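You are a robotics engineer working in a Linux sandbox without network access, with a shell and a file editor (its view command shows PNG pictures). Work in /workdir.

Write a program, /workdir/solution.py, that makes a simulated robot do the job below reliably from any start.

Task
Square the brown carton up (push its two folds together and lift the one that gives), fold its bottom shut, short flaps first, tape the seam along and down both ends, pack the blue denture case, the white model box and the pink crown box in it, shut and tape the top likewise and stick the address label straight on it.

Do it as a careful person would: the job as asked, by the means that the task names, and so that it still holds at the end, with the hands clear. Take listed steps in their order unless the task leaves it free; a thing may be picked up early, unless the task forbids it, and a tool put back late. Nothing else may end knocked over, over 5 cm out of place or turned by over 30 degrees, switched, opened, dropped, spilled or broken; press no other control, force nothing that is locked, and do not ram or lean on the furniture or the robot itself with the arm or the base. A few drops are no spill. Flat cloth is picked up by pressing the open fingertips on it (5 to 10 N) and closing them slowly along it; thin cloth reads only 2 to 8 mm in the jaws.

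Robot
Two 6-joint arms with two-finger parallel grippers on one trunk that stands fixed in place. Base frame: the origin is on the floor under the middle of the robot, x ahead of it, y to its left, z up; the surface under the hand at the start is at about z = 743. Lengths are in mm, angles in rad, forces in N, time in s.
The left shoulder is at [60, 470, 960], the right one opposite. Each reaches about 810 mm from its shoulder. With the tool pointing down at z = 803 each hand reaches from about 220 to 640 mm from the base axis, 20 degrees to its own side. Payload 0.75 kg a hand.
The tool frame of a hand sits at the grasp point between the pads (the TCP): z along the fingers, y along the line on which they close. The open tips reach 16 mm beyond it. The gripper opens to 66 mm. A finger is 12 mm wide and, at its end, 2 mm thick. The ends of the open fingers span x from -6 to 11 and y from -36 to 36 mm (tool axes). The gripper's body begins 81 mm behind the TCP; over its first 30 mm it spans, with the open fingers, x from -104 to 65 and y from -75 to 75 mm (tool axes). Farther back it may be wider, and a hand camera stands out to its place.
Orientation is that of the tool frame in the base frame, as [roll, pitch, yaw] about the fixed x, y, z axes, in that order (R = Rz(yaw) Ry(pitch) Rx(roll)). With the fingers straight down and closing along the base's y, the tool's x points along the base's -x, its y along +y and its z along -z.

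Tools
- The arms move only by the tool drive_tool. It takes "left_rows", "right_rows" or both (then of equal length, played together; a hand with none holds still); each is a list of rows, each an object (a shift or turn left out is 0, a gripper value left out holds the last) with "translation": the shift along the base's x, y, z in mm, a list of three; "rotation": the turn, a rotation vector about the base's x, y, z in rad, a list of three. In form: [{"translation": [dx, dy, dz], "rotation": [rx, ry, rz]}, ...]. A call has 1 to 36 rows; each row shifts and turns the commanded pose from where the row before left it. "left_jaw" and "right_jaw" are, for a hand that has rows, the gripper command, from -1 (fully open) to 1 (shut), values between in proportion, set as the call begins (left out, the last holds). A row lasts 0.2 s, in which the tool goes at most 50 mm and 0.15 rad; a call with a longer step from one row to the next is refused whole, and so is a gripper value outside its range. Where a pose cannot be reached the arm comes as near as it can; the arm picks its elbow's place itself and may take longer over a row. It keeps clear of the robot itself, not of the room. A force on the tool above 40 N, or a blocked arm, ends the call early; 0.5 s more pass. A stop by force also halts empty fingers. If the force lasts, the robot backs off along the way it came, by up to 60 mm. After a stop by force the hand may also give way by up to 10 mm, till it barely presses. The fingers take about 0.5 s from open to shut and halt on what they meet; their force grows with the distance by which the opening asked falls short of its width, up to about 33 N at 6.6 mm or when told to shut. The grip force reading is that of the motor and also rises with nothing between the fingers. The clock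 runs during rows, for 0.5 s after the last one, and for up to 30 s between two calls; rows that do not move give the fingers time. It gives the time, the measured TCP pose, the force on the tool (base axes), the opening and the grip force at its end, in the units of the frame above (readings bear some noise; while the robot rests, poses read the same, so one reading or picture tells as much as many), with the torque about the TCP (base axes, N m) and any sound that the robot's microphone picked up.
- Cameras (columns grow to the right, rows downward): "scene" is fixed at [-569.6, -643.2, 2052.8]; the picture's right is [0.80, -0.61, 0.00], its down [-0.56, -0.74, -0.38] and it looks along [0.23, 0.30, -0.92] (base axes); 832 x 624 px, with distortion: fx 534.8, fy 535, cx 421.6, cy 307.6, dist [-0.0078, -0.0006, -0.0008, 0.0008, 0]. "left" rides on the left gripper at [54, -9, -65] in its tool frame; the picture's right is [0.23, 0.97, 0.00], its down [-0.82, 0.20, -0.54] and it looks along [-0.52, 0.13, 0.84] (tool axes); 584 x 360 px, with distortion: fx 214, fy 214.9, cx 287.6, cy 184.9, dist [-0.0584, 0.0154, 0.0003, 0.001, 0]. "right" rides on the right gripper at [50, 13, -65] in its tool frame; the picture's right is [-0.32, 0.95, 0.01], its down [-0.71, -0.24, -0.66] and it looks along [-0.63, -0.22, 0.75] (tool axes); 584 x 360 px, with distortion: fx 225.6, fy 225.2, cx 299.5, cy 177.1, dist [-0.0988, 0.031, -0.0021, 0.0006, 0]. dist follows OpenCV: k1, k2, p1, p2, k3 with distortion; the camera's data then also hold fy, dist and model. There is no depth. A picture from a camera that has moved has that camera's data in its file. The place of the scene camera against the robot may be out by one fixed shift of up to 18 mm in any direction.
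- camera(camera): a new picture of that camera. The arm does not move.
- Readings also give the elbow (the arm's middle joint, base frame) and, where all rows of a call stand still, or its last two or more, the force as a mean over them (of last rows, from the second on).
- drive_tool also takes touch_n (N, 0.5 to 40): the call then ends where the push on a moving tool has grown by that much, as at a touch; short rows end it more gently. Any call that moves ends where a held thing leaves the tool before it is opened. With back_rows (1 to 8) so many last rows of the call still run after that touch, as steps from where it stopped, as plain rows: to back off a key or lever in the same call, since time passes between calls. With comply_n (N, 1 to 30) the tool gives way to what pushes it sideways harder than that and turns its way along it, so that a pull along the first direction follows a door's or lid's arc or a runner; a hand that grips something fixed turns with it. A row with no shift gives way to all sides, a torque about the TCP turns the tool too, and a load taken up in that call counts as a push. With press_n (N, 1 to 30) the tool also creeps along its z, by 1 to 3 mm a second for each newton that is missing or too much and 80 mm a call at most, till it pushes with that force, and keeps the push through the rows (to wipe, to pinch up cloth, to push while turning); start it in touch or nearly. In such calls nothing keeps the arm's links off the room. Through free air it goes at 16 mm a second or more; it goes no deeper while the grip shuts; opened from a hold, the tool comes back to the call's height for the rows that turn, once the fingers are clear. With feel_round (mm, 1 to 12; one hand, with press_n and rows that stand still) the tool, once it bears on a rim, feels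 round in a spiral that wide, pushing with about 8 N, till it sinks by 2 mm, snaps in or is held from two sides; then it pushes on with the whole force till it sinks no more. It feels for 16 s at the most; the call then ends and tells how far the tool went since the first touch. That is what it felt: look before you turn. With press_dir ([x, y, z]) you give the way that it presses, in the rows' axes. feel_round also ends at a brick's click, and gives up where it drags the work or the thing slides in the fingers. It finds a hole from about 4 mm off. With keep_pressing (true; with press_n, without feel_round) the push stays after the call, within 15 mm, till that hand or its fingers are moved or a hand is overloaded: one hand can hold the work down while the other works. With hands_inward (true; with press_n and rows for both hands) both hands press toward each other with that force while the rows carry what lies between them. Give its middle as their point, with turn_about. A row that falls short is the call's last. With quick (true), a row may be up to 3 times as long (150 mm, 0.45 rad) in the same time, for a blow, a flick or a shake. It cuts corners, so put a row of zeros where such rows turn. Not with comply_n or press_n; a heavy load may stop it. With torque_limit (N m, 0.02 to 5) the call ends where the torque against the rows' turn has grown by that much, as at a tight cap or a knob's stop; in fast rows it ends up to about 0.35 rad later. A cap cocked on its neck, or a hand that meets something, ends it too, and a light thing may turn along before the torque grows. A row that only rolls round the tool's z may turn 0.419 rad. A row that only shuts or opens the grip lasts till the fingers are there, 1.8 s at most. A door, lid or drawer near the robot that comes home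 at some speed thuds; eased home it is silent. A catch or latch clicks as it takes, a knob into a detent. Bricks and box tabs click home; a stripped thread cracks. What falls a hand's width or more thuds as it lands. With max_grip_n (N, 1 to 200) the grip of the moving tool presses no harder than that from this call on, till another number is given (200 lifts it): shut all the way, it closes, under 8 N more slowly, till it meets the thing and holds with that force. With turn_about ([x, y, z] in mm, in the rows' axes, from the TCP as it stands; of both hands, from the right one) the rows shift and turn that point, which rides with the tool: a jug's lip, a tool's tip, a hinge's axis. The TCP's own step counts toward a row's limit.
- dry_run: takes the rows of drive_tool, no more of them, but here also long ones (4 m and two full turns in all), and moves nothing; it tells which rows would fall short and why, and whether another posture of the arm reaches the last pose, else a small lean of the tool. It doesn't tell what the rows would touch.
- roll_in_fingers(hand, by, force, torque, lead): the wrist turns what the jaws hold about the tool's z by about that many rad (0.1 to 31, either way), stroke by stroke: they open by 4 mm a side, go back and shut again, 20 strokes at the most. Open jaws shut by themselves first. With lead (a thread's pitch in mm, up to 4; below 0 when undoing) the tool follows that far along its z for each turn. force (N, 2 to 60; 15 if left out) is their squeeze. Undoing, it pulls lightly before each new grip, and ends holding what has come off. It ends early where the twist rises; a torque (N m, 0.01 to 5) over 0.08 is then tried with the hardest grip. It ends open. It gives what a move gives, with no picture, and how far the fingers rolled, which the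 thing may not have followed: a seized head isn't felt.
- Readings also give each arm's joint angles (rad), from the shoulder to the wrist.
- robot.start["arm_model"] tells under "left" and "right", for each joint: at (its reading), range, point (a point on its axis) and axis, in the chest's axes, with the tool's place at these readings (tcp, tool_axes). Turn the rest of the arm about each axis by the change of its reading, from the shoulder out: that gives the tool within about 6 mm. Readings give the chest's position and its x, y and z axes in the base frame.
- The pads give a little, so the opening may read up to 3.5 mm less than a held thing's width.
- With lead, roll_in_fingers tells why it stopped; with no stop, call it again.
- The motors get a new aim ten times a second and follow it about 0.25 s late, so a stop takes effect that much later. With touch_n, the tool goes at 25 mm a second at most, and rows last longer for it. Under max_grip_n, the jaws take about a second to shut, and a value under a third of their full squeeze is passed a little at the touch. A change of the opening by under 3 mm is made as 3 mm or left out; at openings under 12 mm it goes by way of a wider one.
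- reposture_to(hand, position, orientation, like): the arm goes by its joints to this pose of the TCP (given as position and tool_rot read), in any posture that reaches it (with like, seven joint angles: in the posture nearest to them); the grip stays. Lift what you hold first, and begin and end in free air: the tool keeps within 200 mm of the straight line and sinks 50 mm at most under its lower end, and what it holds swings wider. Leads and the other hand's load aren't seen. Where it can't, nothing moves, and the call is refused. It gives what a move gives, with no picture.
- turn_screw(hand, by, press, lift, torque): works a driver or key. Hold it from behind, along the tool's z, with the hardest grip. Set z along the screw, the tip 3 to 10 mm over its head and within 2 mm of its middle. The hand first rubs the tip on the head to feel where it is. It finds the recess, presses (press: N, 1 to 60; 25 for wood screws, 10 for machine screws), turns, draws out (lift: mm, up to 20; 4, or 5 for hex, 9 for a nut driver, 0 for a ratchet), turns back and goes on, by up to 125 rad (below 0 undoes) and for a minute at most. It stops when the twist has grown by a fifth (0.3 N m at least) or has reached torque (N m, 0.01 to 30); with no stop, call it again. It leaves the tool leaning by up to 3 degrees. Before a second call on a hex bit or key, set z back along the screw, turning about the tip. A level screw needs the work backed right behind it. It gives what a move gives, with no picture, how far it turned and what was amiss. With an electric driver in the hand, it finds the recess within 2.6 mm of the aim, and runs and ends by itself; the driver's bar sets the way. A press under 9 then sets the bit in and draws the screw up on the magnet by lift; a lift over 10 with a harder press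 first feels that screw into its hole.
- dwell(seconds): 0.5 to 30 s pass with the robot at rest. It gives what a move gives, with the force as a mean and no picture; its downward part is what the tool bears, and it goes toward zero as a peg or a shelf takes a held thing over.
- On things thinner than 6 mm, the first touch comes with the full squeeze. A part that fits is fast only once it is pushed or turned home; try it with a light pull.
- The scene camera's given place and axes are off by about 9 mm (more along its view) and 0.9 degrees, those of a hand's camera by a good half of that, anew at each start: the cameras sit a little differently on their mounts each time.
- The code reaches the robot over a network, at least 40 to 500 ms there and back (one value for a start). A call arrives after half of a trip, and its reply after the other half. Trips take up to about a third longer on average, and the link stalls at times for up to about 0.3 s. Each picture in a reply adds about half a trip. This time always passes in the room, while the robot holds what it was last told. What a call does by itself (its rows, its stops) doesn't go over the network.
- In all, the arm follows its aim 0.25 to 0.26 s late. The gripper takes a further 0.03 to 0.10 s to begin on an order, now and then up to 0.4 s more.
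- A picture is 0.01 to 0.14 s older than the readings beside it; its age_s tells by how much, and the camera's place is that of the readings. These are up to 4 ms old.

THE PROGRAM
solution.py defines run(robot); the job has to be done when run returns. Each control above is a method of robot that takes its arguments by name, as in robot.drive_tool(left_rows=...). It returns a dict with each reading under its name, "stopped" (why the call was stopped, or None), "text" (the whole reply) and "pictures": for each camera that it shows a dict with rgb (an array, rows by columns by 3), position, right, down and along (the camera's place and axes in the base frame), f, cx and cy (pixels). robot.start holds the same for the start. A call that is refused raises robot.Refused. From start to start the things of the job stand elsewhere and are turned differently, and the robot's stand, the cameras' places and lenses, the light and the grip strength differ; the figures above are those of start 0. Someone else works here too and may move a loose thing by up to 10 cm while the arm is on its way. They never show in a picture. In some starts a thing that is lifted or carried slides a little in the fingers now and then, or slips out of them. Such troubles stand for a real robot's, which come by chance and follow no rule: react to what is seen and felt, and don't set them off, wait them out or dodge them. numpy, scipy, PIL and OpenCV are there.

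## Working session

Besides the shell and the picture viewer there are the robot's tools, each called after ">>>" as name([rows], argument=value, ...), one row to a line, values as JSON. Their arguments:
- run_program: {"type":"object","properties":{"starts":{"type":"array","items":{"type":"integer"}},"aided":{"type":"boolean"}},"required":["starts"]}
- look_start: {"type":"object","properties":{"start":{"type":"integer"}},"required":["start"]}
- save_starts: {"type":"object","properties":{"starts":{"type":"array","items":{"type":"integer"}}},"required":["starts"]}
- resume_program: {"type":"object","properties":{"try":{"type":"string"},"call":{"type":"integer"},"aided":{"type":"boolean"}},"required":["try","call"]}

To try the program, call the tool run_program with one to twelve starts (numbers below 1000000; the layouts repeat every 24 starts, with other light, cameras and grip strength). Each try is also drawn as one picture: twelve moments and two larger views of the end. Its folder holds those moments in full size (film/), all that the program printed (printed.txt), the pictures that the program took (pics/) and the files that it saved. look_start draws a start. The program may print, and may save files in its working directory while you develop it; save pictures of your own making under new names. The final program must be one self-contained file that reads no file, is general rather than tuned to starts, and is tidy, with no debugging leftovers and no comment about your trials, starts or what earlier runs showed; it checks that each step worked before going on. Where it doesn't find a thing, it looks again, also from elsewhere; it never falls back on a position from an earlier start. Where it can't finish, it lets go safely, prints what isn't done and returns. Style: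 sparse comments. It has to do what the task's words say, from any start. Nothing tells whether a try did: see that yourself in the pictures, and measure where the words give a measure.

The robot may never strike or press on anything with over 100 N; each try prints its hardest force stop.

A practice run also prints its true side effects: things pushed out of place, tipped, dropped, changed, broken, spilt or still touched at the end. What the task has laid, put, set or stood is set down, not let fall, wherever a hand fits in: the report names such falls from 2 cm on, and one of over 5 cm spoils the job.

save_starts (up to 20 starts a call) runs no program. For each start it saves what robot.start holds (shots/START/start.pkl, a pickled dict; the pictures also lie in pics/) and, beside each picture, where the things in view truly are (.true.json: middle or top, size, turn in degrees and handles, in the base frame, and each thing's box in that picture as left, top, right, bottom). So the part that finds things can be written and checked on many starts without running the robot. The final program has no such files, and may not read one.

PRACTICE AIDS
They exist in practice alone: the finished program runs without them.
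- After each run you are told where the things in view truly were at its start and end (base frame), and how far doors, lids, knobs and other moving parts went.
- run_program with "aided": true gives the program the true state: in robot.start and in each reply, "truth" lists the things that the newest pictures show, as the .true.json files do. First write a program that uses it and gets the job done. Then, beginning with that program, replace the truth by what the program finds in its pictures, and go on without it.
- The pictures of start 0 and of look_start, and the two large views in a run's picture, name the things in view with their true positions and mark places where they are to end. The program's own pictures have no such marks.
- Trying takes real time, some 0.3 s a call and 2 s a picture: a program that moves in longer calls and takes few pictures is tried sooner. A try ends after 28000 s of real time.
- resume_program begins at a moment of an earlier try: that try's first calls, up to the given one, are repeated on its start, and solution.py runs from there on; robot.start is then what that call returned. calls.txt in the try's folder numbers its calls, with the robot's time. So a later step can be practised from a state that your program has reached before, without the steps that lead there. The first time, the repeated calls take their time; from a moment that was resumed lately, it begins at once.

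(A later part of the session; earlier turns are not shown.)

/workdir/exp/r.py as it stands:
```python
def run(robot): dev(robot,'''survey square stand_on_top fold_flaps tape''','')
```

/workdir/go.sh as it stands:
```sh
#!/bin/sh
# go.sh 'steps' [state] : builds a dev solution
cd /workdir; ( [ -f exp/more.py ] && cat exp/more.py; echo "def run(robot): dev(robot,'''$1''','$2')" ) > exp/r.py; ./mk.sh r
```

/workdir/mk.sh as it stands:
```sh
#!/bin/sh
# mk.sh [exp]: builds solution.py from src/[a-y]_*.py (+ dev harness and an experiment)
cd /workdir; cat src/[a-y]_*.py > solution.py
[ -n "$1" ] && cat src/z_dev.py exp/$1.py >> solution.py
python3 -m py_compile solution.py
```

```bash
cd /workdir && cat src/i_tape.py src/e_things.py
```

```text
# ---------------------------------------------------------------- taping

def gun_arc(gun, angle, tilt, slip):
    """The hand that holds the lying gun up by its handle while its nose stays on the table."""
    drawn = np.clip(norm((gun.p - SHOULDER * (1, -1, 1))[:2]) - 560, 0, 140) * min(angle / 36, 1)
    return gun @ Pose(vec(10 - drawn, 36, -28) + ry(angle) @ vec(slip - 246, 0, 24), pointing(tilt)).ahead(-13)


def gun_pose(rim, x, z, nose):
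    """The gun with its roller at x and z in the plane of the seam, its nose swung from down toward the right end."""
    return rim @ Pose((x, 0, z), ry(90 - nose) @ rx(-90))


def tent_pose(rim, z):
    return rim @ tip_at((-72, 0, z + 2), inward(-1, 36), 8)


def rest_pose(rim, z=0):
    return rim @ tip_at((-15, -57, z + 2), inward(-1, 55, 55), 8)


SHOWN = 60, 85, -20


class Taping(Bench):
    def taping_ways(self, rim, x=HeldGun.x):
        stroke = ((-132, -43, -2), (-138, 20, -25), (30, 10, -30), SHOWN, (128, 10, -86), (114, -26, -88), (225, -20, -74))
        grip = HeldGun.grip(x)
        return [{self.left: [tent_pose(rim, 60), tent_pose(rim, 0)], self.right: [gun_pose(rim, *s) @ grip for s in stroke]},
                {self.left: [rest_pose(rim, 60), rest_pose(rim)]}]

    def carry_gun(self, play=0):
        grips = [self.held.grip(changed(self.held.x, 3, self.held.x[3] + d)) for d in {-play, 0, play}]
        self.right.load = np.vstack([carried(grip.inv(), self.held.bulk) for grip in grips])

    def take_gun(self):
        """Stands the gun on its nose and lifts it by the end of its handle."""
        right, gun = self.right, self.gun
        self.held = HeldGun(right)

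        def plan():
            arc = [gun_arc(gun.pose(gun.x), a, np.interp(a, (0, 40, 90), (5, 15, 49)), self.held.x[0]) for a in range(0, 91, 10)]
            return [arc[0].raised(110), arc[0].raised(45)] + arc + [arc[-1].raised(60)]

        for _ in range(3):
            way = self.approach(gun, right, plan, 46)
            self.move({right: way[2].raised(26)})
            self.settle(right)
            self.move({right: way[2]}, 10)
            self.settle(right)
            self.jaws({right: 0}, 4, max_grip_n=200)
            for right.weight, part in ((3, way[3:7]), (0, way[7:-1]), (4.5, way[-1:])):
                if 15 < right.width < 30:
                    self.move({right: part}, 18, hold=1)
            if 15 < right.width < 30:
                break
            right.weight = 0
            self.jaws({right: 50})
            self.lift(60, right)
            self.locate(gun, [right])
        else:
            raise Failed('the tape gun does not stay in the hand')
        del self.things[gun.name]
        self.carry_gun(12)
        self.station(self.left, y=350)
        shown = gun_pose(self.carton.rim, *SHOWN) @ self.held.grip(self.held.x)
        self.reach({right: [shown] + self.taping_ways(self.carton.rim)[0][right]})

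    def swing_gun(self):
        """Tilts the hand until the gun's weight has swung it to an angle that suits the arm."""
        right, rim = self.right, self.carton.rim
        self.measure_gun()
        for more in range(24, 55, 6):
            short = HeldGun.x[3] - self.held.x[3]
            if abs(short) < 5 or abs(short) < 13 and right.plan(self.taping_ways(rim, self.held.x)[0][right])[0] > 8:
                break
            pivot = Pose(right.goal.ahead(-120).p, rim.R)
            tilted = pivot @ Pose(R=rx(short + more * np.sign(short))) @ pivot.inv() @ right.goal
            self.move({right: tilted.raised(30 * (short < 0))}, spin=0.06, hold=3)
            self.measure_gun()

    def lay_gun(self):
        """Sets the gun down on its nose at a slant and lowers its handle."""
        right, place, (slip, _, _, swing) = self.right, self.gun.pose(self.gun.x), self.held.x[:4]
        arcs = ([gun_arc(place, a, np.interp(a, (0, top), (last, swing - top)), slip) for a in np.linspace(top, 0, 15)]
                for top in (70, 62, 54) for last in (40, 50, 30, 58, 20, 10, 0))
        right.load = NO_LOAD
        arc, margin = choose(arcs, lambda poses: self.margin({right: [poses[0].raised(55)] + poses}, gap=46), 15)
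        trace('lay', round(margin), [round(deg(np.arccos(-p.R[2, 2]))) for p in (arc[0], arc[-1])])
        self.carry_gun(20)
        self.reach({right: [arc[0].raised(55)] + arc})
        self.settle(right, within=3)
        right.load = NO_LOAD
        for right.weight, part, step in ((3, arc[:1], 8), (1, arc[1:], 18)):
            self.move({right: part}, step, hold=1)
        right.weight = 0
        self.jaws({right: 46})
        self.lift(50, right)
        self.put(self.gun, self.gun.x)
        self.locate(self.gun, [right])

    def measure_gun(self):
        """Shows the gun to the left hand's camera."""
        self.guide(self.carton.rim, [SHOWN], step=25)
        views = []
        for attempt in range(3):
            views += self.look(self.carton.rim @ (40, 0, 135), [self.left], 370, attempt, (24, 16, 34))
            if attempt:
                x, share = self.held.find(views)
                trace('held', x.round(), round(share, 2), true_grip(self))
                if share > SURE:
                    self.held.x = x
                    self.carry_gun(x[3])
                    self.guide(self.carton.rim, [SHOWN], step=25)
                    return
        raise Failed('the tape gun is not to be seen in the hand')

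    def guide(self, rim, stops, push=(0, 0), step=8, pry=None, hold=0):
        """Takes the roller through the stops. Returns what was heard."""
        if pry is not None:
            self.held.x[4] = pry
        grip, self.heard = self.held.grip(self.held.x), ''
        way = filled([self.right.goal @ grip.inv()] + [gun_pose(rim, *stop) for stop in stops], 500, 0.08)
        self.move({self.right: [gun @ grip for gun in way[1:]]}, step, hold=hold,
                  pushes={self.right: rim.R @ vec(push[0], 0, push[1])})
        return self.heard

    def stick(self, rim, clear, touching, push, pry):
        """Presses the roller on, a little to either side if need be, until the tape takes. Returns that line."""
        loose = self.held.x[4]
        for harder, y in ((1, 0), (1.2, 0), (1.15, 9), (1.15, -9)):
            line = rim @ Pose(EY * y)
            self.guide(line, [clear], pry=loose)
            self.settle(self.right, within=2)
            if 'rip' in self.guide(line, [touching], vec(*push) * harder, 6, pry * harder, 4):
                trace('stick', touching, harder, y)
                return line
        self.guide(rim, [clear], pry=loose)

    def stroke(self, line, *stops):
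        """Rolls along the top, and again with more force if no tape is heard to come off."""
        for force in (9, 12):
            self.guide(line, stops[:1], (0, -force), 6, hold=2)
            if 'rip' in self.guide(line, stops[1:], (1, -force), 6) or force == 12:
                return
            trace('stroke again')
            self.guide(line, [changed(stop, 1, 45) for stop in stops[::-1]], step=14)

    def hold_flaps(self):
        left, rim = self.left, self.carton.rim
        self.reach({left: [tent_pose(rim, 75).ahead(-30), tent_pose(rim, 0)]}, OPEN)
        self.move({left: tent_pose(rim, 55)})
        self.settle(left)
        self.move({left: tent_pose(rim, 18)}, 6, pushes={left: -8 * UP})
        self.move({left: tent_pose(rim, 0)}, 6, pushes={left: -14 * UP}, gaps={left: 36}, hold=2)

    def hold_edge(self):
        left, rim = self.left, self.carton.rim
        self.reach({left: [rest_pose(rim, 30).ahead(-40), rest_pose(rim)]}, 14)
        self.move({left: rest_pose(rim, 16)})
        self.settle(left, within=2)
        self.move({left: rest_pose(rim)}, 5, pushes={left: -14 * UP}, hold=1)

    def let_go(self):
        self.move({self.left: [self.left.goal.raised(25), self.left.goal.raised(50).ahead(-50)]}, 12, pushes={self.left: NONE})

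    def tape_right(self):
        """Tapes from the middle of the seam over the right end and down."""
        rim = self.carton.rim
        self.hold_flaps()
        if line := self.stick(rim, (22, 35, -30), (22, 12, -30), (0, -7), -1):
            self.stroke(line, (22, 12, -30), (50, 12, -18), (96, 12, -18))
            self.guide(line, [(128, 16, -35), (132, 6, -82), (130, -20, -82)], step=14, pry=-3)
            if line := self.stick(line @ Pose(-5 * EY), (126, -20, -82), (114, -20, -82), (-5, 0), -6):
                self.guide(line, [(114, -50, -82)], (-6, 0), 4, hold=1)
            self.guide(rim, [(150, -45, -76), (225, -35, -68), (215, 70, -30)], step=14)
        self.let_go()

    def tape_left(self):
        """Tapes up the left end and along the seam."""
        rim = self.carton.rim
        self.hold_edge()
        over = [(-100, 50, -28), (-138, 20, -25), (-138, -10, -15)]
        self.guide(rim, over, step=25)
        if line := self.stick(rim, (-132, -43, -6), (-114, -43, -4), (5, 0), 10):
            self.guide(line, [(-124, -12, -12), (-114, 22, -16), (-92, 24, -16)], step=12, pry=1)
            self.settle(self.right, within=2)
            self.stroke(rim, (-90, 12, -16), (56, 12, -16))
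            self.guide(rim, [(60, 60, -30), (180, 70, -30)], step=20)
        else:
            self.guide(rim, over[::-1], step=25)
        self.let_go()

    def bare_spots(self):
        """The places along the seam and down the ends, from the middle, that show no tape."""
        self.carton.taped = True
        self.put(self.carton, changed(self.carton.x, range(5, 9), 90))
        views, rim = self.locate_carton(), self.carton.rim
        for arm in self.free_arms():
            views += self.look(rim @ (-104 * arm.side, 0, -10), [arm], 290, 2, (40, 48, 32))
        along = np.array([s for s in range(-136, 137, 4) if not 96 < abs(s) < 112])
        down = np.maximum(abs(along) - 104, 0)
        path = np.column_stack([np.clip(along, -104, 104), 0 * along, -down])
        normals = np.where(down[:, None] > 0, np.sign(along)[:, None] * EX, UP) @ rim.R.T
        taped = False
        for view in views:
            tone, seen = view.pick(view.tone, rim @ (path + vec(-12, -6, 6, 12, -44, -36, 36, 44)[:, None, None] * EY))
            warmth, facing = tone[..., 1:].sum(-1), (unit(view.pose.p - rim @ path) * normals).sum(1)
            taped |= seen.all(0) & (facing > 0.2) & (warmth[:4].mean(0) - warmth[4:].mean(0) > 0.22)
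        self.carton.taped = taped[abs(along) < 100].mean() > 0.15
        return along[~taped]

    def tape(self):
        ends = [1, -1]
        for _ in range(4):
            self.take_gun()
            for end in ends:
                for _ in range(3):
                    self.swing_gun()
                    self.locate_carton()
                    self.attempt(self.tape_right if end > 0 else self.tape_left)
                    if not self.carton.taped:
                        trace('bare', self.bare_spots())
                    if self.carton.taped:
                        break
                else:
                    raise Failed('the tape does not take')
            self.measure_gun()
            self.lay_gun()
            bare = self.bare_spots()
            trace('bare', bare)
            ends = [end for end in (1, -1) if (end * (bare - 30) > 0).any()]
            if not ends:
                return
        raise Failed('the tape does not cover the seam')

# ---------------------------------------------------------------- the things

BENCH = 743
LENGTH, WIDTH, HEIGHT, FLAP, BOARD = 200, 140, 91, 71, 4
SIDES = LEFT, RIGHT, NEAR, FAR = range(4)


def frame(x):
    return Pose(x[:3], rz(x[3]))


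class Carton:
    """Its x holds the point of the table under its middle, its yaw, its skew and the angles of the four flaps
    that are up or, while it lies, toward the robot. Its length runs from the left arm to the right one."""
    name = 'carton'

    def __init__(self):
        self.x, self.lying, self.lower, self.taped = None, True, 0, False

    def middle(self, x):
        if self.lying:
            return frame(x) @ Pose(UP * (WIDTH / 2 * cosd(x[4]) + BOARD), rx(90))
        return frame(x).raised(HEIGHT / 2 + (BOARD / 2 if self.lower else FLAP))

    @property
    def rim(self):
        return self.middle(self.x).raised(HEIGHT / 2)

    @property
    def flaps(self):
        return self.x[5:]

    def blocks(self, x):
        across, pose, blocks = rz(-x[4]) @ EY * WIDTH / 2, self.middle(x), []
        for side, wall in enumerate((Pose(-EX * LENGTH / 2, rz(180 - x[4])), Pose(EX * LENGTH / 2, rz(-x[4])),
                                     Pose(-across, rz(-90)), Pose(across, rz(90)))):
            wall = pose @ wall @ Pose(EX * BOARD / 2)
            length, top = (WIDTH, HEIGHT / 2 - 3.5) if side < NEAR else (LENGTH, HEIGHT / 2)
            blocks.append(Block(wall, (BOARD, length, 2 * top)))
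            for end, angle in ((1, x[5 + side]), (-1, self.lower)):
                hinge = wall @ Pose(UP * end * top, ry(-end * angle))
                blocks.append(Block(hinge.ahead(end * FLAP / 2), (BOARD, length - 6, FLAP)))
        return blocks

    def turned(self, spot):
        """The carton after a quarter turn away from the robot."""
        other = copy.copy(self)
        other.lying, other.lower, other.taped = not self.lying, self.lower if self.lying else 90, False
        other.x = vec(*spot.p, spot.yaw, 2, 0, 0, 0, 0)
        return other

    def find(self, views, area, floor):
        if self.x is None:
            return self.find_flat(views, area, floor)
        outline = Outline(self.blocks, self.x, views, step=12)
        found = (self.find_flat(views, area, floor) if self.x[4] > 85
                 else self.fit(outline, outline.sweep(self.x, 44, range(-15, 16, 3))))
        if found[1] > 0.48:
            return found
        guesses = [x for skew in ((0,) if self.lower or self.taped else range(0, 81 if self.lying else 41, 10))
                   for x in outline.sweep(changed(self.x, 4, skew), 140, range(-48, 49, 6))]
        return max(found, self.fit(outline, sorted(guesses, key=outline.score)[-5:]), key=lambda f: f[1])

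    def fit(self, outline, guesses, again=True):
        fixed, found = self.lying or self.taped, []
        for x in guesses:
            lean = vec(*rz(x[3])[:, 0] * -self.lying * WIDTH / 2 * sind(1) * cosd(x[4]), 0, 1, 0, 0, 0, 0)
            x = max((x + k * lean for k in range(-12, 13, 2) if not (k and (self.lower or self.taped))), key=outline.score)
            for side in () if fixed else SIDES:
                angles = [a for a in range(-12, 91, 3) if side >= NEAR or abs(a - self.flaps[side]) < 36]
                x = outline.scan(x, 5 + side, angles)
            found.append(outline.refine(x, (8, 8, 0.3, 4, 4) + (0 if fixed else 6,) * 4))
        rating = lambda f: outline.score(f[0]) * f[1]
        best = max(found, key=rating)
        if again and best[1] < 0.75:
            return max(best, self.fit(outline, [changed(best[0], [3, 4], best[0][3:5] + d) for d in (-3, 3)], False), key=rating)
        return best

    def find_flat(self, views, area, floor):
        creases = [((-170, y), (170, y)) for y in (-115, -44, 44, 115)]
        folds = [((x, -115), (x, 115)) for x in (-170, 170)] + [((x, 45 * s), (x, 115 * s)) for x in (-34, -26) for s in (-1, 1)]
        found = []
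        for z in (-2, 8, 18) if self.x is None else (9,):
            points = grid(*area, 4, floor + z)
            tones, seen = zip(*(view.pick(view.tone, points) for view in views))
            seen = ndimage.binary_erosion(seen, np.ones((1, 3, 3)))[..., None]
            u, v = ((g * seen).sum(0) / (seen.sum(0) + 0.1 * len(views)) for g in np.gradient(tones, axis=(2, 1)))
            slope = [(a * b).sum(-1).astype(np.float32) for a, b in ((u, u), (u, v), (v, v))]
            found.append(match(points, [(folds, lambda yaw: ridges(slope, yaw, 0.02)),
                                        (creases, lambda yaw: ridges(slope, yaw + 90, 0.02))], range(-170, 10, 2)))
        pose, _ = max(found, key=lambda f: f[1])
        x = vec(*pose.raised(-10).p, pose.yaw, 88, 0, 0, 0, 0)
        x, share = Outline(self.blocks, x, views, step=16).refine(x, (9, 9, 9 if self.x is None else 0.3, 3))
        return x, 1.25 * share


class Box:
    """One of the things to pack. Its x holds the middle of its bottom, its yaw and its size."""

    def __init__(self, name, size, colour, patch_colour, patch):
        self.name, self.size, self.colour, self.patch_colour, self.patch = name, vec(*size), colour, patch_colour, patch
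        self.x = None

    def blocks(self, x):
        length, width, y = self.patch * x[[4, 5, 5]]
        return [Block(frame(x).raised(x[6] / 2), x[4:7]), Block(frame(x) @ Pose((0, y, x[6])), (length, width, 0))]

    def find(self, views, area, floor):
        points, (length, width, y) = grid(*area, 2.5, floor + self.size[2]), self.patch * self.size[[0, 1, 1]]
        body = vote(views, points, self.colour)
        pose, score = match(points, [(oblong(0.8 * length, 0.6 * width, y), vote(views, points, self.patch_colour)),
                                     (oblong(0.85 * self.size[0], 0.75 * self.size[1] - y, -y / 2), body),
                                     (oblong(*self.size[:2] + 20), 1 - body)], range(0, 360 if y else 180, 6))
        x = vec(*pose.p[:2], floor, pose.yaw, *self.size)
        outline = Outline(self.blocks, x, nearest(views, pose.p), step=5)
        x, share = outline.refine(outline.sweep(x, 4, range(-12, 13, 4))[0], (5, 5, 0.3, 6, 3, 2, 2), (2, 1.5, 1, 0.8, 0.8))
        return x, min(score, share)


class Label:
    """The label on its feeder; its x axis leads from the free end to the feeder."""
    name = 'address label'
    x = None

    @staticmethod
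    def blocks(x):
        return [Block(frame(x), (114, 76, 0)), Block(frame(x) @ Pose(-3 * EX), (20, 62, 0))]

    @property
    def feeder(self):
        return Block(frame(self.x) @ Pose((32, 0, -38)), (110, 120, 74))

    def find(self, views, area, floor):
        points = grid(*area, 3, floor + 75)
        white = vote(views, points, 'white')
        pose, score = match(points, [(oblong(12, 54), vote(views, points, 'red')), (oblong(104, 68), white),
                                     (oblong(134, 96), 1 - white)], range(-90, 90, 4))
        x = vec(*pose.p, pose.yaw)
        x, share = Outline(self.blocks, x, nearest(views, pose.p)).refine(x, (5, 5, 3, 4))
        return x, min(score, share)


class Gun:
    """The tape gun. Its origin is the middle of the roller, x leads from the handle to it and z out of the hub."""
    name = 'tape gun'
    hub = vec(-106, 60, 1)
    parts = (Drum(Pose(hub), (110, 110, 50)), Drum(Pose(hub), (76, 76, 50.2)), Drum(Pose(), (23, 23, 52)),
             Block(Pose((-233, 36, 0)), (126, 21, 29)))
    x = None

    def pose(self, x):
        return frame(x) @ Pose(-self.hub)

    def blocks(self, x):
        return [self.pose(x) @ part for part in self.parts]

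    def find(self, views, area, floor):
        points = grid(*area, 4, floor + 54)
        red = vote(views, points, 'red')
        pose, score = match(points, [(circle(28), red), (circle(47), vote(views, points, 'brown')), (circle(66), 1 - red),
                                     ([((-180, -24), (-75, -24))], vote(views, points - 18 * UP, 'red'))], range(0, 360, 4))
        x = vec(*pose.p[:2], floor + 29, pose.yaw)
        outline = Outline(self.blocks, x, nearest(views, pose.p))
        x, share = outline.refine(outline.sweep(x, 8, range(-12, 13, 2))[0], (5, 5, 2, 4))
        return x, min(score, share)


class HeldGun(Gun):
    """Its x holds how far the gun has slipped in the fingers, and its swing, pry and twist between them."""
    bulk = vec((0, 0, 14, 15), (0, 0, -14, 15), (-35, 18, 0, 30), (-180, 36, 0, 18),
               *[(30 * cosd(a) - 107, 30 * sind(a) + 60, 0, 29) for a in range(0, 360, 60)])
    x = vec(-3, 1, 4, 139, 0, 0)

    def __init__(self, arm):
        self.arm = arm

    @staticmethod
    def grip(x):
        return Pose(x[:3] + vec(-236, 36, -4), rx(x[5]) @ rz(-x[4]) @ pointing(x[3])).ahead(-13)

    def find(self, views):
        hand = self.arm.pose
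        shape = lambda x: [pose @ part for pose in [hand @ self.grip(x).inv()] for part in self.parts]
        outline = Outline(shape, self.x, views)
        x = self.x
        for slips, swings in (((0,), np.arange(106, 165, 1.5) - x[3]), (range(-18, 25, 6), np.arange(-6, 7, 1.5))):
            x = outline.best(x, [vec(x[0] + slip, 1, 4, x[3] + swing, pry, 0)
                                 for slip in slips for swing in swings for pry in np.arange(-8, 11, 1.5)])
        return outline.refine(x, (6, 2, 4, 3, 3, 3))


def nearest(views, point, count=8):
    return sorted((v for v in views if v.pick(v.clear, point[None])[1][0]), key=lambda v: norm(v.pose.p - point))[:count]
```

```bash
cd /workdir && ls exp/more.py; echo 'survey square stand_on_top fold_flaps tape lay_on_side stand_upright pack make_closable fold_flaps tape stick_label' > ALL; ./go.sh "$(cat ALL)"; tail -2 solution.py; df -h /workdir | tail -1; du -sh runs
```

```text
    return 'true swing %.0f pry %.0f h %s' % (deg(np.arctan2(d[2], -d[0])), deg(np.arcsin(d[1] / norm(d)) - np.arctan2(17, 93)), h.round())
def run(robot): dev(robot,'''survey square stand_on_top fold_flaps tape lay_on_side stand_upright pack make_closable fold_flaps tape stick_label''','')
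/dev/vda        252G  4.0G   78G   5% /
2.0G	runsls: cannot access 'exp/more.py': No such file or directory
```

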